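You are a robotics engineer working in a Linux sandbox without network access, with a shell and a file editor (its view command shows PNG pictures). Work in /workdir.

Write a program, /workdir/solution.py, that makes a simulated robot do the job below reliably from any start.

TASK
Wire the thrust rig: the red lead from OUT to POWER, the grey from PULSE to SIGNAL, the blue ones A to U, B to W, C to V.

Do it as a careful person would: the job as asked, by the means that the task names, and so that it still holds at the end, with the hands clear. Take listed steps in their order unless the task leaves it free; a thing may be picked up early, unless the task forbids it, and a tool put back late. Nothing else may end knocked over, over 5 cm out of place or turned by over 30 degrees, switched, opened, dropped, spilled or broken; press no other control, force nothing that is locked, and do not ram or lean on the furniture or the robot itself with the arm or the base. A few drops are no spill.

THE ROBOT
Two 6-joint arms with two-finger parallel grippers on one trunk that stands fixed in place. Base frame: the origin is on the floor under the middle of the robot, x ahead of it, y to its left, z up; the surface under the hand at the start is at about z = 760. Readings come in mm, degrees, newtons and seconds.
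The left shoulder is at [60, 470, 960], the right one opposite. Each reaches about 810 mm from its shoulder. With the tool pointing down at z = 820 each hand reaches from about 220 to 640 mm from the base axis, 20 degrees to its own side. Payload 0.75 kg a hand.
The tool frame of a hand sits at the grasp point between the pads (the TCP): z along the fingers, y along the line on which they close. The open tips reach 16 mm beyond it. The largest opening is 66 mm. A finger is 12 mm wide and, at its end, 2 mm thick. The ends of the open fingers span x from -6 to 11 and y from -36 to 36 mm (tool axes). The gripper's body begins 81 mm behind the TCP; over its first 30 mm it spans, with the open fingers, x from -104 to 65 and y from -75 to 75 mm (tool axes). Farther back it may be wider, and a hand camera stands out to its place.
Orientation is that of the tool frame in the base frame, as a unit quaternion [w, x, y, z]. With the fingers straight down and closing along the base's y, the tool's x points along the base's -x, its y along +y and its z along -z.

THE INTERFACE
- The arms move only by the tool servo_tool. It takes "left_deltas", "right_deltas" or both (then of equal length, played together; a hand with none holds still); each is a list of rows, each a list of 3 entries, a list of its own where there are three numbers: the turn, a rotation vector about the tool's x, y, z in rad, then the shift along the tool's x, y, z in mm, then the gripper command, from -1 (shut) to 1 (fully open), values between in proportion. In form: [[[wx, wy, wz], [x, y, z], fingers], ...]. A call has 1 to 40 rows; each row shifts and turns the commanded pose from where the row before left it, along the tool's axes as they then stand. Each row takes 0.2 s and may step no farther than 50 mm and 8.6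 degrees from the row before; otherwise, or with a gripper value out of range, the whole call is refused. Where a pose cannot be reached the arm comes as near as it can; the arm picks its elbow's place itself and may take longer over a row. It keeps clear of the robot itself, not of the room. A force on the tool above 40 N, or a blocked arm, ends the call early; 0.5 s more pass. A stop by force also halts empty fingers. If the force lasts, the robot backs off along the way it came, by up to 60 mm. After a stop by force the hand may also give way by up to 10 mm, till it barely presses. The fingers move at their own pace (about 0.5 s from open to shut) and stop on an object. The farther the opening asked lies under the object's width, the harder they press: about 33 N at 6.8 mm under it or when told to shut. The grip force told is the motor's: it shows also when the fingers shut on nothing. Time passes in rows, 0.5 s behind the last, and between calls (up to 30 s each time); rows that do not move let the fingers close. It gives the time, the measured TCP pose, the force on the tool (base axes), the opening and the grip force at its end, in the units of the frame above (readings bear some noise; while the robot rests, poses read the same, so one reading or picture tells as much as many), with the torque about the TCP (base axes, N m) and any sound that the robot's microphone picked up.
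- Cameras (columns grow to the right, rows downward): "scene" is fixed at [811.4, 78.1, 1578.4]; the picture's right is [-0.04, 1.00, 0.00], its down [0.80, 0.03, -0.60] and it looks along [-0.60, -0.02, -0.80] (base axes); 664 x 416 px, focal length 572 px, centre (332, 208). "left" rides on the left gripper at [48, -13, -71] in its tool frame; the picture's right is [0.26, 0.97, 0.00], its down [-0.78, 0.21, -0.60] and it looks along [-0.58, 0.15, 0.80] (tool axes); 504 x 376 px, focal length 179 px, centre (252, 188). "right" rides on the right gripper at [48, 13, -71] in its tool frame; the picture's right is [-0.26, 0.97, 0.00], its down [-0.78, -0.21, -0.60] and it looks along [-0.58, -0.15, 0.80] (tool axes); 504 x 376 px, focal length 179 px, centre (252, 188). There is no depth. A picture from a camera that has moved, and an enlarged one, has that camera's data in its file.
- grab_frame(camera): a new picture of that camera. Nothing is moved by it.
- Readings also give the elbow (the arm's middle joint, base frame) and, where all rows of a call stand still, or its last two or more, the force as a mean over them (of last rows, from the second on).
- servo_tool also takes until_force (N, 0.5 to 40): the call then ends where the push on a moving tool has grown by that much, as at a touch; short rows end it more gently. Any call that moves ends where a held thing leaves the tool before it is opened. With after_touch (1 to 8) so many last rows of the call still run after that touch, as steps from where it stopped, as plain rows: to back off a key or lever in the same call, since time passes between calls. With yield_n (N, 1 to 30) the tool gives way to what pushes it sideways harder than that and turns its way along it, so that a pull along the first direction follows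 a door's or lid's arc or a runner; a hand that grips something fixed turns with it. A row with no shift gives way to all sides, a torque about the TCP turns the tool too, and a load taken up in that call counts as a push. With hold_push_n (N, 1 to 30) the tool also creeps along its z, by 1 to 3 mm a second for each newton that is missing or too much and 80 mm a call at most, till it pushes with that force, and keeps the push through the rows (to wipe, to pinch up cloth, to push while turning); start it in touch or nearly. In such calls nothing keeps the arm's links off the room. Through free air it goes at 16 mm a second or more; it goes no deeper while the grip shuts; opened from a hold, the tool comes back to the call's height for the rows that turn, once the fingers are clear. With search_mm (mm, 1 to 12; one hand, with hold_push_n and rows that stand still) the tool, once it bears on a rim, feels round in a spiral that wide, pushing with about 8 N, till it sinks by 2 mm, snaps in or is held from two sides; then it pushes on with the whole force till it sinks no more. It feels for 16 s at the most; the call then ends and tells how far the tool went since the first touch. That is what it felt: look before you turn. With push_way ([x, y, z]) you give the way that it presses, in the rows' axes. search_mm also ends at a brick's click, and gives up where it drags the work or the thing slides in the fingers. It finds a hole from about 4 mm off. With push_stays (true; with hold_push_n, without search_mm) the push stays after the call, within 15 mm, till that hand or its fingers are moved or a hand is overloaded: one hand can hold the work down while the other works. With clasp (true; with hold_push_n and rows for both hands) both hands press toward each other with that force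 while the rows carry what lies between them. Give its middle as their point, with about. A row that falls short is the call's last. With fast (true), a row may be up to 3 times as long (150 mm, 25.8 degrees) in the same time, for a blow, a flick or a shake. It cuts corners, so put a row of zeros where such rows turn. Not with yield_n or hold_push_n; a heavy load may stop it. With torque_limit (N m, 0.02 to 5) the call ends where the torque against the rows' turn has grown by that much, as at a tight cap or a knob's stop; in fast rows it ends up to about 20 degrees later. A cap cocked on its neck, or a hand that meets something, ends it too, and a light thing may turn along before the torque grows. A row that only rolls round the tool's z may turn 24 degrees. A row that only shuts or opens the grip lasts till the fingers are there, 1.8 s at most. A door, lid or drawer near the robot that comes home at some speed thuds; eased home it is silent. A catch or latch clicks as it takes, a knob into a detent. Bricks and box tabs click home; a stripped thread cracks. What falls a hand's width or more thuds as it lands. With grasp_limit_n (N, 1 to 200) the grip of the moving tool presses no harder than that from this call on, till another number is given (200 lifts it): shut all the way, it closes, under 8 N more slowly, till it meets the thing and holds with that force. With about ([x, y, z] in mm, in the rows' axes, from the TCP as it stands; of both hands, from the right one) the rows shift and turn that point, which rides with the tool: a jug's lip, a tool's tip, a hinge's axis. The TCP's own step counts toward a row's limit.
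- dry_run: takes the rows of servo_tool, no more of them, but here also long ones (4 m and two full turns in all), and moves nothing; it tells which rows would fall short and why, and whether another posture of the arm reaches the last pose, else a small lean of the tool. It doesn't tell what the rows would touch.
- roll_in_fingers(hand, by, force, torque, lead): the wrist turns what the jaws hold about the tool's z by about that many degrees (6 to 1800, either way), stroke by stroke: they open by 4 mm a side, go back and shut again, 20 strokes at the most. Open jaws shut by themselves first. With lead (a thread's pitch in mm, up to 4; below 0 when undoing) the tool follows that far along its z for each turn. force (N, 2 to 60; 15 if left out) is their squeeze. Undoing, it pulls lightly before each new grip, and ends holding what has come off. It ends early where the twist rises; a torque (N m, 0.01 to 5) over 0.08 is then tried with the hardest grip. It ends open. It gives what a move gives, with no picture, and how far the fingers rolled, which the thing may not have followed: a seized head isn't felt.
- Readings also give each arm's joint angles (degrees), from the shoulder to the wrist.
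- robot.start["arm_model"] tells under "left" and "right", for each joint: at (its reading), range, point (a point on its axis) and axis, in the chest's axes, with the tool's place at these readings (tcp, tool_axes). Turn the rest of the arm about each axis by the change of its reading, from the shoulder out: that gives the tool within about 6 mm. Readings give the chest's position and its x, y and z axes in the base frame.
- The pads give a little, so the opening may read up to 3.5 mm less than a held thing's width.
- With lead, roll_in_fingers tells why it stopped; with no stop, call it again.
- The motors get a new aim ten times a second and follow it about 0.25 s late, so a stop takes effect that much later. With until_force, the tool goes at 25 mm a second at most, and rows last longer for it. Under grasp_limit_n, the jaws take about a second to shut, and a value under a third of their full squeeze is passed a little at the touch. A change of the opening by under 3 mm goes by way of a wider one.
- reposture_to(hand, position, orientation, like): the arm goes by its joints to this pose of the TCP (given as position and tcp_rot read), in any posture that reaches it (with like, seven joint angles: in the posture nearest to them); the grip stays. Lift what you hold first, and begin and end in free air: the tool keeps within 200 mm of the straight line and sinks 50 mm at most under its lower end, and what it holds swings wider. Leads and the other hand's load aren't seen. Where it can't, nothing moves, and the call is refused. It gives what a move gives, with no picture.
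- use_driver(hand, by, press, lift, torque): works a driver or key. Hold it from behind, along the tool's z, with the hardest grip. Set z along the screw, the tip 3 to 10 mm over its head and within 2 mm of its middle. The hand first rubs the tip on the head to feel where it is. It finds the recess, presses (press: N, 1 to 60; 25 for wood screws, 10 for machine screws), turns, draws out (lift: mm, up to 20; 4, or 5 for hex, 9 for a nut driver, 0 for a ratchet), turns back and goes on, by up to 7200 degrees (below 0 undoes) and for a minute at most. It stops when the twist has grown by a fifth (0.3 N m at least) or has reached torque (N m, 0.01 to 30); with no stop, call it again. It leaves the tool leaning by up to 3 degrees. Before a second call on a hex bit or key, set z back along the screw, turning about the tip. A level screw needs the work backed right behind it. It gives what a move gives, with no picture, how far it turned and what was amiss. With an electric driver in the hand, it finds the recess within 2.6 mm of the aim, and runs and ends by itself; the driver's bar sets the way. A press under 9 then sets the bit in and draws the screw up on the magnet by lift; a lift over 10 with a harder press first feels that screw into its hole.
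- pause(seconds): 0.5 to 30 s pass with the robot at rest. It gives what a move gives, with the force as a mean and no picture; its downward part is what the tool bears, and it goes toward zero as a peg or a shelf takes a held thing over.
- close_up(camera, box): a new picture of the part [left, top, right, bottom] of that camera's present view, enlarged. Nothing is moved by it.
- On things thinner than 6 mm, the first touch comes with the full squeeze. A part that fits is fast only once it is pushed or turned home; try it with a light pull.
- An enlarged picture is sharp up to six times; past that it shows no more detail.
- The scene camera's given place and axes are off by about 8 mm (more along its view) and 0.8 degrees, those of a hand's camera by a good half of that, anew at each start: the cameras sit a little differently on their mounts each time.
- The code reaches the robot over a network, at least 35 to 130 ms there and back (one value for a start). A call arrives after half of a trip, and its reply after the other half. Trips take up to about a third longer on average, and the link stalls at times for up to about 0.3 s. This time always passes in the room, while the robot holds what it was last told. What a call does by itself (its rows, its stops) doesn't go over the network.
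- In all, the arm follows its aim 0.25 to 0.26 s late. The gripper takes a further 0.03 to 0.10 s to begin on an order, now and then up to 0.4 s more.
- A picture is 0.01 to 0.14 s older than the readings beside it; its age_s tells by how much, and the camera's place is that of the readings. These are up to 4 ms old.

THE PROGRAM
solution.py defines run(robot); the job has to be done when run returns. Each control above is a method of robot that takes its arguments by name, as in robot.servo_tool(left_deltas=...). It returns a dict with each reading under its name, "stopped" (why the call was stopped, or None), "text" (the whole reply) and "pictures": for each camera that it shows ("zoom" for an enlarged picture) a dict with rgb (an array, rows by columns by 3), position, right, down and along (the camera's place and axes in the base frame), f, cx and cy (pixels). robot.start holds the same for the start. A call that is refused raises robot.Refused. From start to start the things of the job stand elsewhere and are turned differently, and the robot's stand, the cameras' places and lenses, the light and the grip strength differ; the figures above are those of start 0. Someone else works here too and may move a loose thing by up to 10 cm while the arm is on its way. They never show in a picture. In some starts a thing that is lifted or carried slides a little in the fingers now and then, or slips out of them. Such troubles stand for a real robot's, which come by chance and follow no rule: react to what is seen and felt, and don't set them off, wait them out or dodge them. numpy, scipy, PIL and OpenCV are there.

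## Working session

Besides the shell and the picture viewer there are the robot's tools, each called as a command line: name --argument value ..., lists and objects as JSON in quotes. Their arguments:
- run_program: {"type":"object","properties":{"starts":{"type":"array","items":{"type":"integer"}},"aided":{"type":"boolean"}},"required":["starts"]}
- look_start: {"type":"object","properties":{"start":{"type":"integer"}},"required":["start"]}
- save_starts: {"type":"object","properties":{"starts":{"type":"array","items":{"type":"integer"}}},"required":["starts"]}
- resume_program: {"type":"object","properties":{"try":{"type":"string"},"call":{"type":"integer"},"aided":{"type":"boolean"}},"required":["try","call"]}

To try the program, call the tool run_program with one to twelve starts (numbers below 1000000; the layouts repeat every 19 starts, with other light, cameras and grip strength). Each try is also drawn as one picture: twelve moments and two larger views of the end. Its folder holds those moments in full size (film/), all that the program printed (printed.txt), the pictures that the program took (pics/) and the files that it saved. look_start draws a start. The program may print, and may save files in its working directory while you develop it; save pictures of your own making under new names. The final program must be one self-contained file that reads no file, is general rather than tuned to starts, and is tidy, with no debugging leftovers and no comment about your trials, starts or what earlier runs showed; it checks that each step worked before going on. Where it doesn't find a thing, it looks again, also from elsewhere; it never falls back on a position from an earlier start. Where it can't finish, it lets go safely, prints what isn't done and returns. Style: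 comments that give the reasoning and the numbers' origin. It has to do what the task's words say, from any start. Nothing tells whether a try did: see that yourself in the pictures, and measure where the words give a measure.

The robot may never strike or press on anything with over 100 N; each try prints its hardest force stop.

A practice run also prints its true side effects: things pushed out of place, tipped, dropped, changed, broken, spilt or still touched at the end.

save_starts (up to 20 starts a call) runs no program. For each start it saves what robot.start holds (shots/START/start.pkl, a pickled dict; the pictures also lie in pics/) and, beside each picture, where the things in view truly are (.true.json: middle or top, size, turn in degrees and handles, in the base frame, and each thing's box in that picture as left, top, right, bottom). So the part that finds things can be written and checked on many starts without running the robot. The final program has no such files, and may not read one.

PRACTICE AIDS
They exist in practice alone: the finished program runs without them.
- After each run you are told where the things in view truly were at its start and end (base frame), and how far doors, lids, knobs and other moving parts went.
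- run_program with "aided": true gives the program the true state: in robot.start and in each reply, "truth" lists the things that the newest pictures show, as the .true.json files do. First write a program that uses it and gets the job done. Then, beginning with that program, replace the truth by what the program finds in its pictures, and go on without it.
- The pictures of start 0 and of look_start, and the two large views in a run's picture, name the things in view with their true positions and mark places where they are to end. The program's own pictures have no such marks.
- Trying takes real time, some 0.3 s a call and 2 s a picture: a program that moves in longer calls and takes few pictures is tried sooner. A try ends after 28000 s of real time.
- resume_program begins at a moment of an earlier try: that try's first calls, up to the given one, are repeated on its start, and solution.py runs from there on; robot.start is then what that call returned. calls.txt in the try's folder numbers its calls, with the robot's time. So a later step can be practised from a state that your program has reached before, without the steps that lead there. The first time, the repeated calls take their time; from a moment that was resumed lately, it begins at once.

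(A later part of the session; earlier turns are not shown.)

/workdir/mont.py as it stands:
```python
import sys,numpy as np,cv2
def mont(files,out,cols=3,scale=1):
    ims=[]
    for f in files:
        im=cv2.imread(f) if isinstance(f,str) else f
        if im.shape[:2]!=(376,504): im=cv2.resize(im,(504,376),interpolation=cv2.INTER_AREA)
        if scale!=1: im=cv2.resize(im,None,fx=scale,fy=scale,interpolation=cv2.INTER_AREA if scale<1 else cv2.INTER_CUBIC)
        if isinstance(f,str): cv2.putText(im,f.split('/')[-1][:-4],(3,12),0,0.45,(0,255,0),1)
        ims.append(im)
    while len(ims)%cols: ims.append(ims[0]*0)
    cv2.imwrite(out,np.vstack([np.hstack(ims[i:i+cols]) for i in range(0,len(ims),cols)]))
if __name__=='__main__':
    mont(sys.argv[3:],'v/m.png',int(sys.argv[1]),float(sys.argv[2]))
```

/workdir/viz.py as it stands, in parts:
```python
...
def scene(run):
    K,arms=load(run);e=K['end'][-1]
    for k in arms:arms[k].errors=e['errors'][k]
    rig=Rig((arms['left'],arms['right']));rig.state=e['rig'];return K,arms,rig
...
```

run_program --starts '[228,229,230,231,233,234,240,241,242,243,245,249]'

```text
start 228: the program ran to its end; ended at 1074 s after 805 calls; force stops 0; side effects: none; picture: runs/032_start228/film.png
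truly, at the start (base frame, mm): red rig lead middle [377.0, 275.0, 762.0]; red rig plug middle [345.0, 374.0, 766.0], turned 116.0 degrees; red rig plug middle [385.0, 379.0, 766.0], turned 84.0 degrees; grey rig lead middle [315.0, 238.0, 762.0]; grey rig plug middle [262.0, 330.0, 766.0], turned 94.0 degrees; grey rig plug middle [300.0, 343.0, 766.0], turned 121.0 degrees; blue rig lead middle [336.0, 7.0, 762.0]; blue rig plug middle [278.0, 96.0, 766.0], turned 97.0 degrees; blue rig plug middle [315.0, 111.0, 766.0], turned 125.0 degrees; blue rig lead middle [395.0, -219.0, 762.0]; blue rig plug middle [356.0, -124.0, 766.0], turned 82.0 degrees; blue rig plug middle [380.0, -114.0, 766.0], turned 126.0 degrees; blue rig lead middle [315.0, -192.0, 762.0]; blue rig plug middle [256.0, -101.0, 766.0], turned 105.0 degrees; blue rig plug middle [295.0, -92.0, 766.0], turned -155.0 degrees; transmitter bind button middle [624.0, 157.0, 802.0], slid to -0.0 (shut 0.0, open 2.0)
truly, at the end (base frame, mm): red rig lead middle [319.0, 205.0, 780.0]; red rig plug middle [411.0, 285.0, 796.0], turned 177.0 degrees; red rig plug middle [411.0, 124.0, 796.0], turned -160.0 degrees; grey rig lead middle [313.0, 139.0, 779.0]; grey rig plug middle [414.0, 195.0, 796.0], turned -93.0 degrees; grey rig plug middle [413.0, 82.0, 796.0], turned -87.0 degrees; blue rig lead middle [317.0, -36.0, 778.0]; blue rig plug middle [413.0, 40.0, 796.0], turned -133.0 degrees; blue rig plug middle [413.0, -111.0, 796.0], turned 172.0 degrees; blue rig lead middle [313.0, -99.0, 780.0]; blue rig plug middle [412.0, -44.0, 796.0], turned 94.0 degrees; blue rig plug middle [413.0, -155.0, 796.0], turned 163.0 degrees; blue rig lead middle [324.0, -99.0, 781.0]; blue rig plug middle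 [412.0, -199.0, 796.0], turned 105.0 degrees; motor arm middle [333.0, -504.0, 754.0], turned 2.0 degrees; motor arm middle [337.0, -562.0, 754.0], turned -3.0 degrees
truly, parts that move: transmitter bind button slides from 0 (shut) to 2 (open) mm: -0 at the start, -0 to -0 on the way, -0 at the end; fourth motor turns from 0 (shut) to 360 (open) degrees: 0 at the start, 0 to 0 on the way, 0 at the end
All five leads are wired.

start 229: the program ran to its end; ended at 1063 s after 814 calls; force stops 0; side effects: none; picture: runs/032_start229/film.png
truly, at the start (base frame, mm): red rig lead middle [453.0, 235.0, 762.0]; red rig plug middle [429.0, 325.0, 766.0], turned 127.0 degrees; red rig plug middle [466.0, 340.0, 766.0], turned 64.0 degrees; grey rig lead middle [351.0, 248.0, 762.0]; grey rig plug middle [327.0, 351.0, 766.0], turned 77.0 degrees; grey rig plug middle [367.0, 353.0, 766.0], turned 104.0 degrees; blue rig lead middle [369.0, -82.0, 762.0]; blue rig plug middle [342.0, 20.0, 766.0], turned 78.0 degrees; blue rig plug middle [382.0, 23.0, 766.0], turned 106.0 degrees; blue rig lead middle [436.0, -269.0, 762.0]; blue rig plug middle [398.0, -171.0, 766.0], turned 84.0 degrees; blue rig plug middle [438.0, -164.0, 766.0], turned 112.0 degrees; blue rig lead middle [310.0, -231.0, 762.0]; blue rig plug middle [297.0, -127.0, 766.0], turned 71.0 degrees; blue rig plug middle [337.0, -129.0, 766.0], turned 99.0 degrees; fourth propeller nut middle [605.0, 378.0, 869.0], turned -90.0 degrees
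truly, at the end (base frame, mm): red rig lead middle [372.0, 166.0, 779.0]; red rig plug middle [461.0, 235.0, 796.0], turned 180.0 degrees; red rig plug middle [462.0, 74.0, 796.0], turned -101.0 degrees; grey rig lead middle [363.0, 89.0, 778.0]; grey rig plug middle [464.0, 145.0, 796.0], turned -15.0 degrees; grey rig plug middle [463.0, 32.0, 796.0], turned -91.0 degrees; blue rig lead middle [367.0, -84.0, 779.0]; blue rig plug middle [463.0, -10.0, 796.0], turned 91.0 degrees; blue rig plug middle [463.0, -161.0, 796.0], turned 109.0 degrees; blue rig lead middle [363.0, -150.0, 780.0]; blue rig plug middle [463.0, -94.0, 796.0], turned 119.0 degrees; blue rig plug middle [463.0, -205.0, 796.0], turned 141.0 degrees; blue rig lead middle [374.0, -150.0, 780.0]; blue rig plug middle [463.0, -52.0, 796.0], turned 92.0 degrees; blue rig plug middle [462.0, -249.0, 796.0], turned -123.0 degrees; motor arm middle [383.0, -554.0, 754.0], turned 2.0 degrees
truly, parts that move: transmitter bind button slides from 0 (shut) to 2 (open) mm: -0 at the start, -0 to -0 on the way, -0 at the end; fourth motor turns from 0 (shut) to 360 (open) degrees: 0 at the start, 0 to 0 on the way, 0 at the end
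All five leads are wired.

start 230: the program ran to its end; ended at 1119 s after 822 calls; force stops 0; side effects: none; picture: runs/032_start230/film.png
truly, at the start (base frame, mm): red rig lead middle [440.0, 233.0, 762.0]; red rig plug middle [449.0, 323.0, 766.0], turned 109.0 degrees; red rig plug middle [489.0, 325.0, 766.0], turned 23.0 degrees; grey rig lead middle [291.0, 156.0, 762.0]; grey rig plug middle [308.0, 262.0, 766.0], turned 34.0 degrees; grey rig plug middle [345.0, 248.0, 766.0], turned 63.0 degrees; blue rig lead middle [340.0, -89.0, 762.0]; blue rig plug middle [319.0, 15.0, 766.0], turned 76.0 degrees; blue rig plug middle [359.0, 15.0, 766.0], turned 103.0 degrees; blue rig lead middle [419.0, -248.0, 762.0]; blue rig plug middle [402.0, -144.0, 766.0], turned 73.0 degrees; blue rig plug middle [442.0, -145.0, 766.0], turned 101.0 degrees; blue rig lead middle [319.0, -154.0, 763.0]; blue rig plug middle [306.0, -49.0, 766.0], turned 16.0 degrees; blue rig plug middle [346.0, -52.0, 766.0], turned -70.0 degrees
truly, at the end (base frame, mm): red rig lead middle [375.0, 167.0, 778.0]; red rig plug middle [461.0, 235.0, 795.0], turned -24.0 degrees; red rig plug middle [460.0, 74.0, 796.0], turned -97.0 degrees; grey rig lead middle [363.0, 89.0, 778.0]; grey rig plug middle [463.0, 145.0, 796.0], turned 145.0 degrees; grey rig plug middle [464.0, 32.0, 796.0], turned -91.0 degrees; blue rig lead middle [367.0, -87.0, 778.0]; blue rig plug middle [462.0, -11.0, 796.0], turned 92.0 degrees; blue rig plug middle [463.0, -161.0, 796.0], turned 79.0 degrees; blue rig lead middle [363.0, -150.0, 779.0]; blue rig plug middle [463.0, -94.0, 796.0], turned 177.0 degrees; blue rig plug middle [463.0, -205.0, 796.0], turned 169.0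 degrees; blue rig lead middle [374.0, -150.0, 780.0]; blue rig plug middle [463.0, -52.0, 796.0], turned 92.0 degrees; blue rig plug middle [463.0, -249.0, 796.0], turned 134.0 degrees; motor arm middle [383.0, -554.0, 754.0], turned 2.0 degrees
truly, parts that move: transmitter bind button slides from 0 (shut) to 2 (open) mm: -0 at the start, -0 to -0 on the way, -0 at the end; fourth motor turns from 0 (shut) to 360 (open) degrees: 0 at the start, 0 to 0 on the way, 0 at the end
All five leads are wired.

start 231: the program ran to its end; ended at 1037 s after 810 calls; force stops 0; side effects: none; picture: runs/032_start231/film.png
truly, at the start (base frame, mm): red rig lead middle [429.0, 234.0, 762.0]; red rig plug middle [451.0, 331.0, 766.0], turned 77.0 degrees; red rig plug middle [490.0, 320.0, 766.0], turned -5.0 degrees; grey rig lead middle [326.0, 179.0, 762.0]; grey rig plug middle [302.0, 283.0, 766.0], turned 77.0 degrees; grey rig plug middle [342.0, 285.0, 766.0], turned 104.0 degrees; blue rig lead middle [407.0, -106.0, 762.0]; blue rig plug middle [384.0, -12.0, 766.0], turned 74.0 degrees; blue rig plug middle [424.0, -9.0, 766.0], turned 33.0 degrees; blue rig lead middle [441.0, -265.0, 762.0]; blue rig plug middle [397.0, -169.0, 766.0], turned 70.0 degrees; blue rig plug middle [435.0, -160.0, 766.0], turned 144.0 degrees; blue rig lead middle [352.0, -188.0, 762.0]; blue rig plug middle [311.0, -90.0, 766.0], turned 84.0 degrees; blue rig plug middle [351.0, -82.0, 766.0], turned -15.0 degrees; fourth propeller nut middle [605.0, 378.0, 869.0], turned -90.0 degrees
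truly, at the end (base frame, mm): red rig lead middle [371.0, 163.0, 779.0]; red rig plug middle [462.0, 235.0, 796.0], turned -146.0 degrees; red rig plug middle [462.0, 74.0, 796.0], turned -170.0 degrees; grey rig lead middle [364.0, 89.0, 779.0]; grey rig plug middle [464.0, 145.0, 796.0], turned -125.0 degrees; grey rig plug middle [464.0, 32.0, 796.0], turned -91.0 degrees; blue rig lead middle [371.0, -81.0, 779.0]; blue rig plug middle [462.0, -10.0, 796.0], turned 92.0 degrees; blue rig plug middle [463.0, -161.0, 796.0], turned 130.0 degrees; blue rig lead middle [363.0, -151.0, 779.0]; blue rig plug middle [463.0, -94.0, 796.0], turned 84.0 degrees; blue rig plug middle [463.0, -205.0, 796.0], turned 174.0 degrees; blue rig lead middle [375.0, -150.0, 779.0]; blue rig plug middle [463.0, -52.0, 796.0], turned 90.0 degrees; blue rig plug middle [462.0, -249.0, 796.0], turned 167.0 degrees; motor arm middle [383.0, -554.0, 754.0], turned 2.0 degrees
truly, parts that move: fourth motor turns from 0 (shut) to 360 (open) degrees: 0 at the start, 0 to 0 on the way, 0 at the end; transmitter bind button slides from 0 (shut) to 2 (open) mm: -0 at the start, -0 to -0 on the way, -0 at the end
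All five leads are wired.

start 233: the program ran to its end; ended at 1046 s after 812 calls; force stops 0; side effects: none; picture: runs/032_start233/film.png
truly, at the start (base frame, mm): red rig lead middle [442.0, 310.0, 762.0]; red rig plug middle [469.0, 411.0, 766.0], turned 84.0 degrees; red rig plug middle [505.0, 393.0, 766.0], turned 52.0 degrees; grey rig lead middle [359.0, 113.0, 762.0]; grey rig plug middle [353.0, 219.0, 766.0], turned 67.0 degrees; grey rig plug middle [393.0, 214.0, 766.0], turned 95.0 degrees; blue rig lead middle [467.0, -35.0, 767.0]; blue rig plug middle [441.0, 26.0, 766.0], turned 58.0 degrees; blue rig plug middle [472.0, 50.0, 766.0], turned -145.0 degrees; blue rig lead middle [463.0, -182.0, 762.0]; blue rig plug middle [448.0, -78.0, 766.0], turned 49.0 degrees; blue rig plug middle [488.0, -80.0, 766.0], turned 111.0 degrees; blue rig lead middle [360.0, -154.0, 762.0]; blue rig plug middle [351.0, -48.0, 766.0], turned 67.0 degrees; blue rig plug middle [391.0, -53.0, 766.0], turned 98.0 degrees; fourth propeller nut middle [655.0, 428.0, 869.0], turned -90.0 degrees
truly, at the end (base frame, mm): red rig lead middle [419.0, 204.0, 779.0]; red rig plug middle [512.0, 285.0, 796.0], turned -136.0 degrees; red rig plug middle [512.0, 124.0, 796.0], turned -151.0 degrees; grey rig lead middle [413.0, 139.0, 779.0]; grey rig plug middle [513.0, 195.0, 796.0], turned -105.0 degrees; grey rig plug middle [514.0, 82.0, 796.0], turned -91.0 degrees; blue rig lead middle [428.0, -20.0, 795.0]; blue rig plug middle [512.0, 40.0, 796.0], turned 90.0 degrees; blue rig plug middle [513.0, -111.0, 796.0], turned 93.0 degrees; blue rig lead middle [413.0, -101.0, 781.0]; blue rig plug middle [512.0, -44.0, 796.0], turned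 91.0 degrees; blue rig plug middle [513.0, -155.0, 796.0], turned 172.0 degrees; blue rig lead middle [424.0, -99.0, 782.0]; blue rig plug middle [512.0, -2.0, 796.0], turned 91.0 degrees; blue rig plug middle [513.0, -199.0, 796.0], turned 124.0 degrees; motor arm middle [433.0, -504.0, 754.0], turned 2.0 degrees
truly, parts that move: transmitter bind button slides from 0 (shut) to 2 (open) mm: -0 at the start, -0 to -0 on the way, -0 at the end; fourth motor turns from 0 (shut) to 360 (open) degrees: 0 at the start, 0 to 0 on the way, 0 at the end
All five leads are wired.

start 234: the program ran to its end; ended at 1057 s after 783 calls; force stops 0; side effects: none; picture: runs/032_start234/film.png
truly, at the start (base frame, mm): red rig lead middle [417.0, 242.0, 762.0]; red rig plug middle [388.0, 343.0, 766.0], turned 115.0 degrees; red rig plug middle [428.0, 346.0, 766.0], turned 83.0 degrees; grey rig lead middle [295.0, 160.0, 762.0]; grey rig plug middle [331.0, 261.0, 766.0], turned 30.0 degrees; grey rig plug middle [366.0, 240.0, 766.0], turned 38.0 degrees; blue rig lead middle [394.0, -76.0, 772.0]; blue rig plug middle [358.0, 1.0, 766.0], turned 91.0 degrees; blue rig plug middle [397.0, -7.0, 766.0], turned 135.0 degrees; blue rig lead middle [407.0, -210.0, 762.0]; blue rig plug middle [385.0, -107.0, 766.0], turned 71.0 degrees; blue rig plug middle [425.0, -106.0, 766.0], turned 95.0 degrees; blue rig lead middle [305.0, -156.0, 762.0]; blue rig plug middle [313.0, -50.0, 766.0], turned 57.0 degrees; blue rig plug middle [351.0, -61.0, 766.0], turned 67.0 degrees; transmitter bind button middle [674.0, 157.0, 802.0], slid to -0.0 (shut 0.0, open 2.0)
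truly, at the end (base frame, mm): red rig lead middle [369.0, 204.0, 779.0]; red rig plug middle [460.0, 285.0, 796.0], turned -170.0 degrees; red rig plug middle [461.0, 124.0, 796.0], turned -144.0 degrees; grey rig lead middle [364.0, 138.0, 779.0]; grey rig plug middle [464.0, 195.0, 796.0], turned -109.0 degrees; grey rig plug middle [464.0, 82.0, 796.0], turned -90.0 degrees; blue rig lead middle [382.0, -47.0, 783.0]; blue rig plug middle [463.0, 40.0, 796.0], turned 91.0 degrees; blue rig plug middle [463.0, -111.0, 796.0], turned 115.0 degrees; blue rig lead middle [363.0, -101.0, 779.0]; blue rig plug middle [463.0, -44.0, 796.0], turned 92.0 degrees; blue rig plug middle [462.0, -155.0, 796.0], turned 123.0 degrees; blue rig lead middle [375.0, -100.0, 779.0]; blue rig plug middle [463.0, -2.0, 796.0], turned 92.0 degrees; blue rig plug middle [463.0, -199.0, 796.0], turned -171.0 degrees; motor arm middle [383.0, -504.0, 754.0], turned 2.0 degrees
truly, parts that move: transmitter bind button slides from 0 (shut) to 2 (open) mm: -0 at the start, -0 to -0 on the way, -0 at the end; fourth motor turns from 0 (shut) to 360 (open) degrees: 0 at the start, 0 to 0 on the way, 0 at the end
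All five leads are wired.

start 240: the program ran to its end; ended at 1145 s after 838 calls; force stops 0; side effects: none; picture: runs/032_start240/film.png
truly, at the start (base frame, mm): red rig lead middle [367.0, 164.0, 762.0]; red rig plug middle [390.0, 265.0, 766.0], turned 86.0 degrees; red rig plug middle [426.0, 249.0, 766.0], turned 54.0 degrees; grey rig lead middle [246.0, 69.0, 762.0]; grey rig plug middle [249.0, 175.0, 766.0], turned 61.0 degrees; grey rig plug middle [288.0, 167.0, 766.0], turned 89.0 degrees; blue rig lead middle [314.0, -167.0, 762.0]; blue rig plug middle [350.0, -68.0, 766.0], turned 44.0 degrees; blue rig plug middle [384.0, -88.0, 766.0], turned 72.0 degrees; blue rig lead middle [387.0, -327.0, 762.0]; blue rig plug middle [346.0, -230.0, 766.0], turned 99.0 degrees; blue rig plug middle [385.0, -221.0, 766.0], turned 106.0 degrees; blue rig lead middle [304.0, -301.0, 762.0]; blue rig plug middle [256.0, -207.0, 766.0], turned 91.0 degrees; blue rig plug middle [295.0, -196.0, 766.0], turned 118.0 degrees; transmitter bind button middle [624.0, 7.0, 802.0], slid to -0.0 (shut 0.0, open 2.0)
truly, at the end (base frame, mm): red rig lead middle [319.0, 54.0, 779.0]; red rig plug middle [411.0, 135.0, 796.0], turned 121.0 degrees; red rig plug middle [412.0, -26.0, 796.0], turned -95.0 degrees; grey rig lead middle [313.0, -12.0, 780.0]; grey rig plug middle [414.0, 45.0, 796.0], turned -92.0 degrees; grey rig plug middle [413.0, -68.0, 796.0], turned -90.0 degrees; blue rig lead middle [317.0, -185.0, 778.0]; blue rig plug middle [412.0, -110.0, 796.0], turned 104.0 degrees; blue rig plug middle [413.0, -261.0, 796.0], turned 172.0 degrees; blue rig lead middle [312.0, -248.0, 780.0]; blue rig plug middle [413.0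, -194.0, 796.0], turned 153.0 degrees; blue rig plug middle [412.0, -305.0, 796.0], turned -25.0 degrees; blue rig lead middle [324.0, -249.0, 781.0]; blue rig plug middle [413.0, -152.0, 796.0], turned -97.0 degrees; blue rig plug middle [413.0, -349.0, 796.0], turned 138.0 degrees; yellow fuse middle [291.0, 652.0, 776.0], turned -85.0 degrees
truly, parts that move: transmitter bind button slides from 0 (shut) to 2 (open) mm: -0 at the start, -0 to -0 on the way, -0 at the end; fourth motor turns from 0 (shut) to 360 (open) degrees: 0 at the start, 0 to 0 on the way, 0 at the end
All five leads are wired.

start 241: the program ran to its end; ended at 1247 s after 884 calls; force stops 0; side effects: none; picture: runs/032_start241/film.png
truly, at the start (base frame, mm): red rig lead middle [410.0, 221.0, 763.0]; red rig plug middle [409.0, 292.0, 766.0], turned 121.0 degrees; red rig plug middle [443.0, 313.0, 766.0], turned 68.0 degrees; grey rig lead middle [308.0, 81.0, 762.0]; grey rig plug middle [263.0, 174.0, 766.0], turned 112.0 degrees; grey rig plug middle [300.0, 189.0, 766.0], turned 114.0 degrees; blue rig lead middle [386.0, -80.0, 762.0]; blue rig plug middle [337.0, 12.0, 766.0], turned 113.0 degrees; blue rig plug middle [375.0, 26.0, 766.0], turned 112.0 degrees; blue rig lead middle [324.0, -203.0, 767.0]; blue rig plug middle [273.0, -110.0, 766.0], turned 113.0 degrees; blue rig plug middle [312.0, -105.0, 766.0], turned 27.0 degrees; blue rig lead middle [269.0, -283.0, 762.0]; blue rig plug middle [287.0, -179.0, 766.0], turned 57.0 degrees; blue rig plug middle [325.0, -193.0, 766.0], turned 14.0 degrees; fourth propeller nut middle [555.0, 328.0, 869.0], turned -90.0 degrees
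truly, at the end (base frame, mm): red rig lead middle [328.0, 123.0, 779.0]; red rig plug middle [412.0, 185.0, 796.0], turned -7.0 degrees; red rig plug middle [411.0, 24.0, 796.0], turned -102.0 degrees; grey rig lead middle [314.0, 44.0, 778.0]; grey rig plug middle [414.0, 95.0, 796.0], turned -142.0 degrees; grey rig plug middle [414.0, -18.0, 796.0], turned -91.0 degrees; blue rig lead middle [317.0, -134.0, 779.0]; blue rig plug middle [413.0, -60.0, 796.0], turned 178.0 degrees; blue rig plug middle [413.0, -211.0, 796.0], turned 170.0 degrees; blue rig lead middle [315.0, -211.0, 782.0]; blue rig plug middle [412.0, -144.0, 796.0], turned -53.0 degrees; blue rig plug middle [412.0, -255.0, 796.0], turned 177.0 degrees; blue rig lead middle [324.0, -199.0, 781.0]; blue rig plug middle [413.0, -102.0, 796.0], turned 174.0 degrees; blue rig plug middle [413.0, -299.0, 796.0], turned 150.0 degrees; motor arm middle [333.0, -604.0, 754.0], turned 2.0 degrees
truly, parts that move: transmitter bind button slides from 0 (shut) to 2 (open) mm: -0 at the start, -0 to -0 on the way, -0 at the end; fourth motor turns from 0 (shut) to 360 (open) degrees: 0 at the start, 0 to 0 on the way, 0 at the end
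All five leads are wired.

start 242: the program ran to its end; ended at 1296 s after 927 calls; force stops 0; side effects: none; picture: runs/032_start242/film.png
truly, at the start (base frame, mm): red rig lead middle [542.0, 258.0, 811.0]; red rig plug middle [498.0, 307.0, 766.0], turned 86.0 degrees; red rig plug middle [535.0, 322.0, 766.0], turned 155.0 degrees; grey rig lead middle [421.0, 173.0, 762.0]; grey rig plug middle [356.0, 257.0, 766.0], turned 102.0 degrees; grey rig plug middle [392.0, 275.0, 766.0], turned 129.0 degrees; blue rig lead middle [448.0, -101.0, 762.0]; blue rig plug middle [389.0, -26.0, 766.0], turned 162.0 degrees; blue rig plug middle [425.0, -9.0, 766.0], turned 75.0 degrees; blue rig lead middle [474.0, -254.0, 762.0]; blue rig plug middle [444.0, -152.0, 766.0], turned 74.0 degrees; blue rig plug middle [484.0, -149.0, 766.0], turned 134.0 degrees; blue rig lead middle [343.0, -237.0, 762.0]; blue rig plug middle [367.0, -134.0, 766.0], turned 35.0 degrees; blue rig plug middle [404.0, -151.0, 766.0], turned 56.0 degrees
truly, at the end (base frame, mm): red rig lead middle [423.0, 160.0, 788.0]; red rig plug middle [511.0, 74.0, 797.0], turned -90.0 degrees; red rig plug middle [511.0, 235.0, 795.0], turned -90.0 degrees; grey rig lead middle [414.0, 89.0, 779.0]; grey rig plug middle [514.0, 145.0, 796.0], turned -110.0 degrees; grey rig plug middle [514.0, 32.0, 796.0], turned -91.0 degrees; blue rig lead middle [422.0, -82.0, 780.0]; blue rig plug middle [512.0, -10.0, 796.0], turned 91.0 degrees; blue rig plug middle [512.0, -161.0, 796.0], turned 170.0 degrees; blue rig lead middle [413.0, -150.0, 779.0]; blue rig plug middle [512.0, -94.0, 796.0], turned 93.0 degrees; blue rig plug middle [513.0, -205.0, 796.0], turned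 -176.0 degrees; blue rig lead middle [425.0, -150.0, 779.0]; blue rig plug middle [513.0, -52.0, 796.0], turned 90.0 degrees; blue rig plug middle [512.0, -249.0, 796.0], turned 160.0 degrees; motor arm middle [433.0, -554.0, 754.0], turned 2.0 degrees
truly, parts that move: fourth motor turns from 0 (shut) to 360 (open) degrees: 0 at the start, 0 to 0 on the way, 0 at the end; transmitter bind button slides from 0 (shut) to 2 (open) mm: -0 at the start, -0 to -0 on the way, -0 at the end
All five leads are wired.

start 243: the program ran to its end; ended at 1087 s after 846 calls; force stops 0; side effects: none; picture: runs/032_start243/film.png
truly, at the start (base frame, mm): red rig lead middle [398.0, 187.0, 763.0]; red rig plug middle [413.0, 260.0, 767.0], turned -77.0 degrees; red rig plug middle [452.0, 269.0, 766.0], turned -10.0 degrees; grey rig lead middle [280.0, 78.0, 762.0]; grey rig plug middle [260.0, 174.0, 766.0], turned 88.0 degrees; grey rig plug middle [300.0, 170.0, 766.0], turned 41.0 degrees; blue rig lead middle [239.0, -71.0, 762.0]; blue rig plug middle [281.0, 26.0, 766.0], turned 55.0 degrees; blue rig plug middle [314.0, 4.0, 766.0], turned -5.0 degrees; blue rig lead middle [389.0, -296.0, 762.0]; blue rig plug middle [347.0, -201.0, 766.0], turned 103.0 degrees; blue rig plug middle [385.0, -190.0, 766.0], turned 108.0 degrees; blue rig lead middle [276.0, -278.0, 762.0]; blue rig plug middle [250.0, -176.0, 766.0], turned 78.0 degrees; blue rig plug middle [290.0, -174.0, 766.0], turned 105.0 degrees; transmitter bind button middle [624.0, 57.0, 802.0], slid to -0.0 (shut 0.0, open 2.0)
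truly, at the end (base frame, mm): red rig lead middle [336.0, 123.0, 779.0]; red rig plug middle [411.0, 185.0, 796.0], turned -165.0 degrees; red rig plug middle [411.0, 24.0, 796.0], turned -103.0 degrees; grey rig lead middle [319.0, 34.0, 778.0]; blue rig lead middle [317.0, -136.0, 778.0]; blue rig plug middle [412.0, -211.0, 796.0], turned -107.0 degrees; blue rig lead middle [313.0, -196.0, 780.0]; blue rig plug middle [413.0, -144.0, 796.0], turned 150.0 degrees; blue rig plug middle [412.0, -255.0, 796.0], turned -122.0 degrees; blue rig lead middle [324.0, -200.0, 781.0]; blue rig plug middle [413.0, -102.0, 796.0], turned 106.0 degrees; blue rig plug middle [413.0, -299.0, 796.0], turned 119.0 degrees; motor arm middle [333.0, -604.0, 754.0], turned 2.0 degrees; fourth propeller nut middle [555.0, 328.0, 869.0], turned -90.0 degrees; fourth motor middle [555.0, 328.0, 834.0], turned to 0.0 degrees (shut 0.0, open 360.0); motor arm middle [337.0, -663.0, 754.0], turned -3.0 degrees
truly, parts that move: transmitter bind button slides from 0 (shut) to 2 (open) mm: -0 at the start, -0 to -0 on the way, -0 at the end; fourth motor turns from 0 (shut) to 360 (open) degrees: 0 at the start, 0 to 0 on the way, 0 at the end
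All five leads are wired.

start 245: the program ran to its end; ended at 1152 s after 906 calls; force stops 0; side effects: none; picture: runs/032_start245/film.png
truly, at the start (base frame, mm): red rig lead middle [454.0, 233.0, 763.0]; red rig plug middle [456.0, 313.0, 767.0], turned -72.0 degrees; red rig plug middle [494.0, 324.0, 766.0], turned -2.0 degrees; grey rig lead middle [322.0, 227.0, 762.0]; grey rig plug middle [303.0, 331.0, 766.0], turned 74.0 degrees; grey rig plug middle [343.0, 331.0, 766.0], turned 102.0 degrees; blue rig lead middle [379.0, -120.0, 762.0]; blue rig plug middle [398.0, -30.0, 766.0], turned 113.0 degrees; blue rig plug middle [438.0, -31.0, 766.0], turned 71.0 degrees; blue rig lead middle [442.0, -231.0, 762.0]; blue rig plug middle [395.0, -142.0, 766.0], turned 139.0 degrees; blue rig plug middle [430.0, -124.0, 766.0], turned 133.0 degrees; blue rig lead middle [333.0, -290.0, 762.0]; blue rig plug middle [302.0, -189.0, 766.0], turned 79.0 degrees; blue rig plug middle [342.0, -185.0, 766.0], turned 104.0 degrees; fourth propeller nut middle [605.0, 378.0, 869.0], turned -90.0 degrees
truly, at the end (base frame, mm): red rig lead middle [382.0, 160.0, 785.0]; red rig plug middle [462.0, 235.0, 796.0], turned 90.0 degrees; red rig plug middle [462.0, 74.0, 796.0], turned -108.0 degrees; grey rig lead middle [363.0, 90.0, 778.0]; grey rig plug middle [463.0, 145.0, 796.0], turned -104.0 degrees; grey rig plug middle [464.0, 32.0, 796.0], turned -91.0 degrees; blue rig lead middle [371.0, -73.0, 778.0]; blue rig plug middle [463.0, -10.0, 796.0], turned 91.0 degrees; blue rig plug middle [463.0, -161.0, 796.0], turned 116.0 degrees; blue rig lead middle [364.0, -140.0, 780.0]; blue rig plug middle [463.0, -94.0, 796.0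], turned -126.0 degrees; blue rig plug middle [463.0, -205.0, 796.0], turned -151.0 degrees; blue rig lead middle [375.0, -149.0, 779.0]; blue rig plug middle [463.0, -52.0, 796.0], turned 81.0 degrees; blue rig plug middle [463.0, -249.0, 796.0], turned -175.0 degrees; motor arm middle [383.0, -554.0, 754.0], turned 2.0 degrees
truly, parts that move: transmitter bind button slides from 0 (shut) to 2 (open) mm: -0 at the start, -0 to -0 on the way, -0 at the end; fourth motor turns from 0 (shut) to 360 (open) degrees: 0 at the start, 0 to 0 on the way, 0 at the end
All five leads are wired.

start 249: the program ran to its end; ended at 1223 s after 879 calls; force stops 0; side effects: none; picture: runs/032_start249/film.png
truly, at the start (base frame, mm): red rig lead middle [440.0, 233.0, 762.0]; red rig plug middle [449.0, 323.0, 766.0], turned 109.0 degrees; red rig plug middle [489.0, 325.0, 766.0], turned 23.0 degrees; grey rig lead middle [291.0, 156.0, 762.0]; grey rig plug middle [308.0, 262.0, 766.0], turned 34.0 degrees; grey rig plug middle [345.0, 248.0, 766.0], turned 63.0 degrees; blue rig lead middle [340.0, -89.0, 762.0]; blue rig plug middle [319.0, 15.0, 766.0], turned 76.0 degrees; blue rig plug middle [359.0, 15.0, 766.0], turned 103.0 degrees; blue rig lead middle [419.0, -248.0, 762.0]; blue rig plug middle [402.0, -144.0, 766.0], turned 73.0 degrees; blue rig plug middle [442.0, -145.0, 766.0], turned 101.0 degrees; blue rig lead middle [319.0, -154.0, 763.0]; blue rig plug middle [306.0, -49.0, 766.0], turned 16.0 degrees; blue rig plug middle [346.0, -52.0, 766.0], turned -70.0 degrees; sponge middle [625.0, -25.0, 769.0]
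truly, at the end (base frame, mm): red rig lead middle [376.0, 166.0, 779.0]; red rig plug middle [462.0, 235.0, 796.0], turned -148.0 degrees; red rig plug middle [462.0, 74.0, 796.0], turned -87.0 degrees; grey rig lead middle [364.0, 89.0, 779.0]; grey rig plug middle [464.0, 145.0, 796.0], turned 171.0 degrees; grey rig plug middle [464.0, 32.0, 796.0], turned -91.0 degrees; blue rig lead middle [367.0, -87.0, 778.0]; blue rig plug middle [463.0, -161.0, 796.0], turned 133.0 degrees; blue rig lead middle [363.0, -150.0, 780.0]; blue rig plug middle [463.0, -94.0, 796.0], turned 132.0 degrees; blue rig plug middle [463.0, -205.0, 796.0], turned -145.0 degrees; blue rig lead middle [375.0, -151.0, 784.0]; blue rig plug middle [463.0, -249.0, 796.0], turned 32.0 degrees; blue rig plug middle [463.0, -52.0, 796.0], turned -86.0 degrees; motor arm middle [383.0, -554.0, 754.0], turned 2.0 degrees; motor arm middle [387.0, -613.0, 754.0], turned -3.0 degrees
truly, parts that move: transmitter bind button slides from 0 (shut) to 2 (open) mm: -0 at the start, -0 to -0 on the way, -0 at the end; fourth motor turns from 0 (shut) to 360 (open) degrees: 0 at the start, 0 to 0 on the way, 0 at the end
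All five leads are wired.
```

```bash
cd /workdir; python3 lg.py '032*' | cut -c1-420; for s in 243 249; do grep SURVEY runs/032_start$s/log.txt | tail -1 | cut -c1-420; done; ls runs/032_start243/film | tail -4; python3 - <<'E'
from viz import *
ims=[]
for s in (243,249):
    K,arms,rig=scene('runs/032_start%d'%s);V=K['survey'][-1]['views']
    ims+=[np.ascontiguousarray(V[k].rgb[::-1,::-1,::-1]) for k in (6,7)]
mont(ims,'v/m.png',2,.9)
E
```

```text
032_start228 82:tow-B 118:tow-A 154:lay-PULSE 191:tow-OUT 227:tow-C 263:OUT(-97,190)+ 314:POWER(-37,182)+ 365:SIGNAL(-153,335)+ 415:PULSE(-90,255)c2+ 466:U(-78,-48)+ 515:A(-136,-37)+ 565:B(-156,-272)+ 616:W(-76,-236)+ 668:tow-C 704:C(-92,-318)+ 754:V(-72,-290)+ END 1074s real 2347 

032_start229 82:tow-C 118:tow-B 154:tow-A 190:lay-PULSE 227:tow-OUT 263:OUT(-98,181)+ 313:POWER(-53,174)+ 365:SIGNAL(-162,340)+try1 426:PULSE(-86,260)c4+ 476:A(-145,-49)+ 526:U(-50,-56)+ 576:B(-173,-284)+ 626:W(-81,-232)+ 675:tow-C 711:C(-94,-315)+ 763:V(-76,-290)+ END 1063s real 2281 

032_start230 82:lay-PULSE 119:tow-C 155:lay-B 192:tow-A 228:tow-OUT 264:OUT(-97,175) {288 REGRIP OUT}+ 322:POWER(-48,175)+ 372:SIGNAL(-151,336)+ 423:PULSE(-79,264)c2+ 473:U(-89,-46)+ 524:A(-143,-37)+ 577:B(-181,-285)+ 627:W(-85,-241) {651 REGRIP W}+ 685:tow-C 721:C(-102,-313)+ 771:V(-77,-280)+ END 1119s real 2306 

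032_start231 82:lay-PULSE 119:tow-B 155:tow-C 191:tow-A 227:tow-OUT 263:OUT(-103,183)+ 313:POWER(-45,177)+ 364:SIGNAL(-156,336) {388 REGRIP SIGNAL}+ 422:PULSE(-88,259)c3+ 472:A(-128,-74)+ 521:U(-71,-80)+ 572:B(-166,-275)+ 622:W(-80,-239)+ 673:tow-C 709:C(-96,-315)+ 759:V(-74,-288)+ END 1037s real 2258 

032_start233 82:tow-B 118:tow-C 154:tow-A 190:tow-OUT 226:lay-PULSE 263:OUT(-114,187)+ 313:POWER(-43,186)+ 363:SIGNAL(-159,342)+ 414:PULSE(-90,258)c2+ 465:A(-148,-110)+ 517:U(-83,-78)+ 570:B(-172,-281)c1+ 621:W(-84,-235)+ 671:tow-C 707:C(-102,-316)+ 759:V(-77,-294)+ END 1046s real 2304 

032_start234 82:tow-C 118:tow-B 154:tow-OUT 190:lay-PULSE 227:OUT(-84,188) {250 REGRIP OUT}+ 284:POWER(-36,187)+ 335:SIGNAL(-160,349)+ 386:PULSE(-91,259)c2 {409 REGRIP PULSE}+ 443:A(-141,-197)+ 493:U(-69,-106)+ 544:B(-174,-277)+ 595:W(-84,-235)+ 645:tow-C 681:C(-99,-310)+ 732:V(-79,-279)+ END 1057s real 2171 

032_start240 82:lay-PULSE 119:tow-C 155:lay-B 192:tow-A 228:tow-OUT 264:OUT(-120,185)+ 313:POWER(-49,178)+ 362:SIGNAL(-156,336)+try2 439:PULSE(-91,257)c2+ 489:A(-130,-49)+ 540:U(-60,-74)+ 591:B(-145,-279)+ 642:W(-74,-227) {666 REGRIP W}+ 701:tow-C 737:C(-94,-318)+ 788:V(-77,-292)+ END 1145s real 2454 

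032_start241 82:lay-C 119:tow-B 155:tow-A 191:lay-PULSE 228:tow-OUT 264:tow-OUT 300:HARD-OUT(-101,74)inf/1/3 338:POWER(-45,102)c1+ 388:HARD-OUT(-47,115)5/5/4 388:OUT(-47,115)c5+ 439:SIGNAL(-158,333)+ 490:PULSE(-82,293)+ 539:A(-122,-48)+ 588:U(-54,-65) {612 REGRIP U}+ 646:B(-180,-277)+ 695:W(-83,-237)+ 746:tow-C 782:C(-108,-311)c1+ 831:V(-65,-295)+ END 1247s real 2585 

032_start242 82:lay-PULSE 119:tow-B 155:tow-C 191:tow-A 227:HARD-POWER(17,328)inf/11/inf 265:tow-OUT 301:HARD-POWER(-92,150)inf/5/5 339:OUT(-109,121)+ 391:POWER(-108,188)+ 443:SIGNAL(-165,340)+ 493:HARD-PULSE(-89,260)6/2/4 531:PULSE(-91,192)+ 581:A(-143,-72)+ 634:U(-74,-73)+ 685:B(-180,-280)+ 736:W(-84,-237)+ 787:tow-C 823:C(-97,-312)+ 874:V(-75,-291)+ END 1296s real 2688 

032_start243 82:tow-B 118:tow-C 154:tow-A 190:lay-PULSE 227:tow-OUT 263:OUT(-118,151)+ 313:POWER(-71,178)+ 364:SIGNAL(-139,372)+ 415:HARD-PULSE(-104,247)13/12/4 450:PULSE(-96,138)+ 499:U(-93,-43)+ 550:A(-145,-34)+ 600:B(-170,-281)+ 651:W(-77,-230) {674 REGRIP W}+ 708:tow-C 744:C(-83,-315)+ 795:V(-76,-284)+ END 1087s real 2272 

032_start245 82:lay-PULSE 119:tow-B 155:tow-C 191:tow-OUTc1 227:OUT(-115,157)+ 278:POWER(-68,177)+ 329:SIGNAL(-152,337)+ 379:HARD-PULSE(-86,261)6/3/4 {417 PUSH OUT 0.21 left 7} 456:HARD-PULSE(-97,220)6/5/3 491:PULSE(-38,194)+ 542:U(-31,-26)c2+try1 607:A(-74,-28)+try1 670:B(-167,-284)+ 719:W(-77,-231)+ 769:tow-C 805:C(-95,-317)+ 855:V(-88,-272)+ END 1152s real 2514 

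032_start249 82:lay-PULSE 119:lay-B <130 the right arm does not reach [ 327. -451.  7> 155:tow-OUT 191:tow-A 227:lay-C 264:tow-B 300:lay-C 337:OUT(-92,171)+ 387:POWER(-60,178)+ 438:SIGNAL(-158,344)+ 489:PULSE(-86,260)c3+ 540:U(-90,-47)+ 590:A(-145,-32)+ 640:B(-117,-305)+ 690:W(-75,-310)+ 740:tow-C 776:C(-150,-295)+ 826:V(-81,-283)+ END 1222s real 2515 

0 [845 1072s] SURVEY m237 rss378 rOUT(-11,245,35.2|0 s0.67 L309/49) rPOWER(-12,84,35.9|0 s0.72 L309/49) gPULSE(-12,155,34.4|0 s0.67 L313/26) gSIGNAL(-12,42,35.9|-1 s0.62 L313/26) bA(-12,0,35.0|0 s0.70 L314/29) bB(-12,-41,35.2|0 s0.77 L315/19) bC(-12,-83,35.4|1 s0.77 L315/34) bU(-11,-151,35.4|0 s0.73 L314/29) bV(-12,-195,36.0|0 s0.65 L315/34) bW(-11,-239,35.6|0 s0.70 L315/19)
0 [878 1206s] SURVEY m229 rss387 rOUT(-13,245,36.0|-1 s0.62 L310/45) rPOWER(-11,84,36.1|-1 s0.59 L310/45) gPULSE(-13,155,36.0|0 s0.77 L312/18) gSIGNAL(-12,42,36.8|-1 s0.67 L312/18) bA(-12,0,36.6|1 s0.58 L313/34) bB(-12,-41,35.9|0 s0.67 L312/22) bC(-12,-83,36.0|-1 s0.69 L313/35) bU(-13,-150,37.1|0 s0.77 L313/34) bV(-13,-194,37.2|0 s0.74 L313/35) bW(-13,-238,36.9|0 s0.74 L312/22)
08_673s.png
09_835s.png
10_977s.png
11_1087s.png
```

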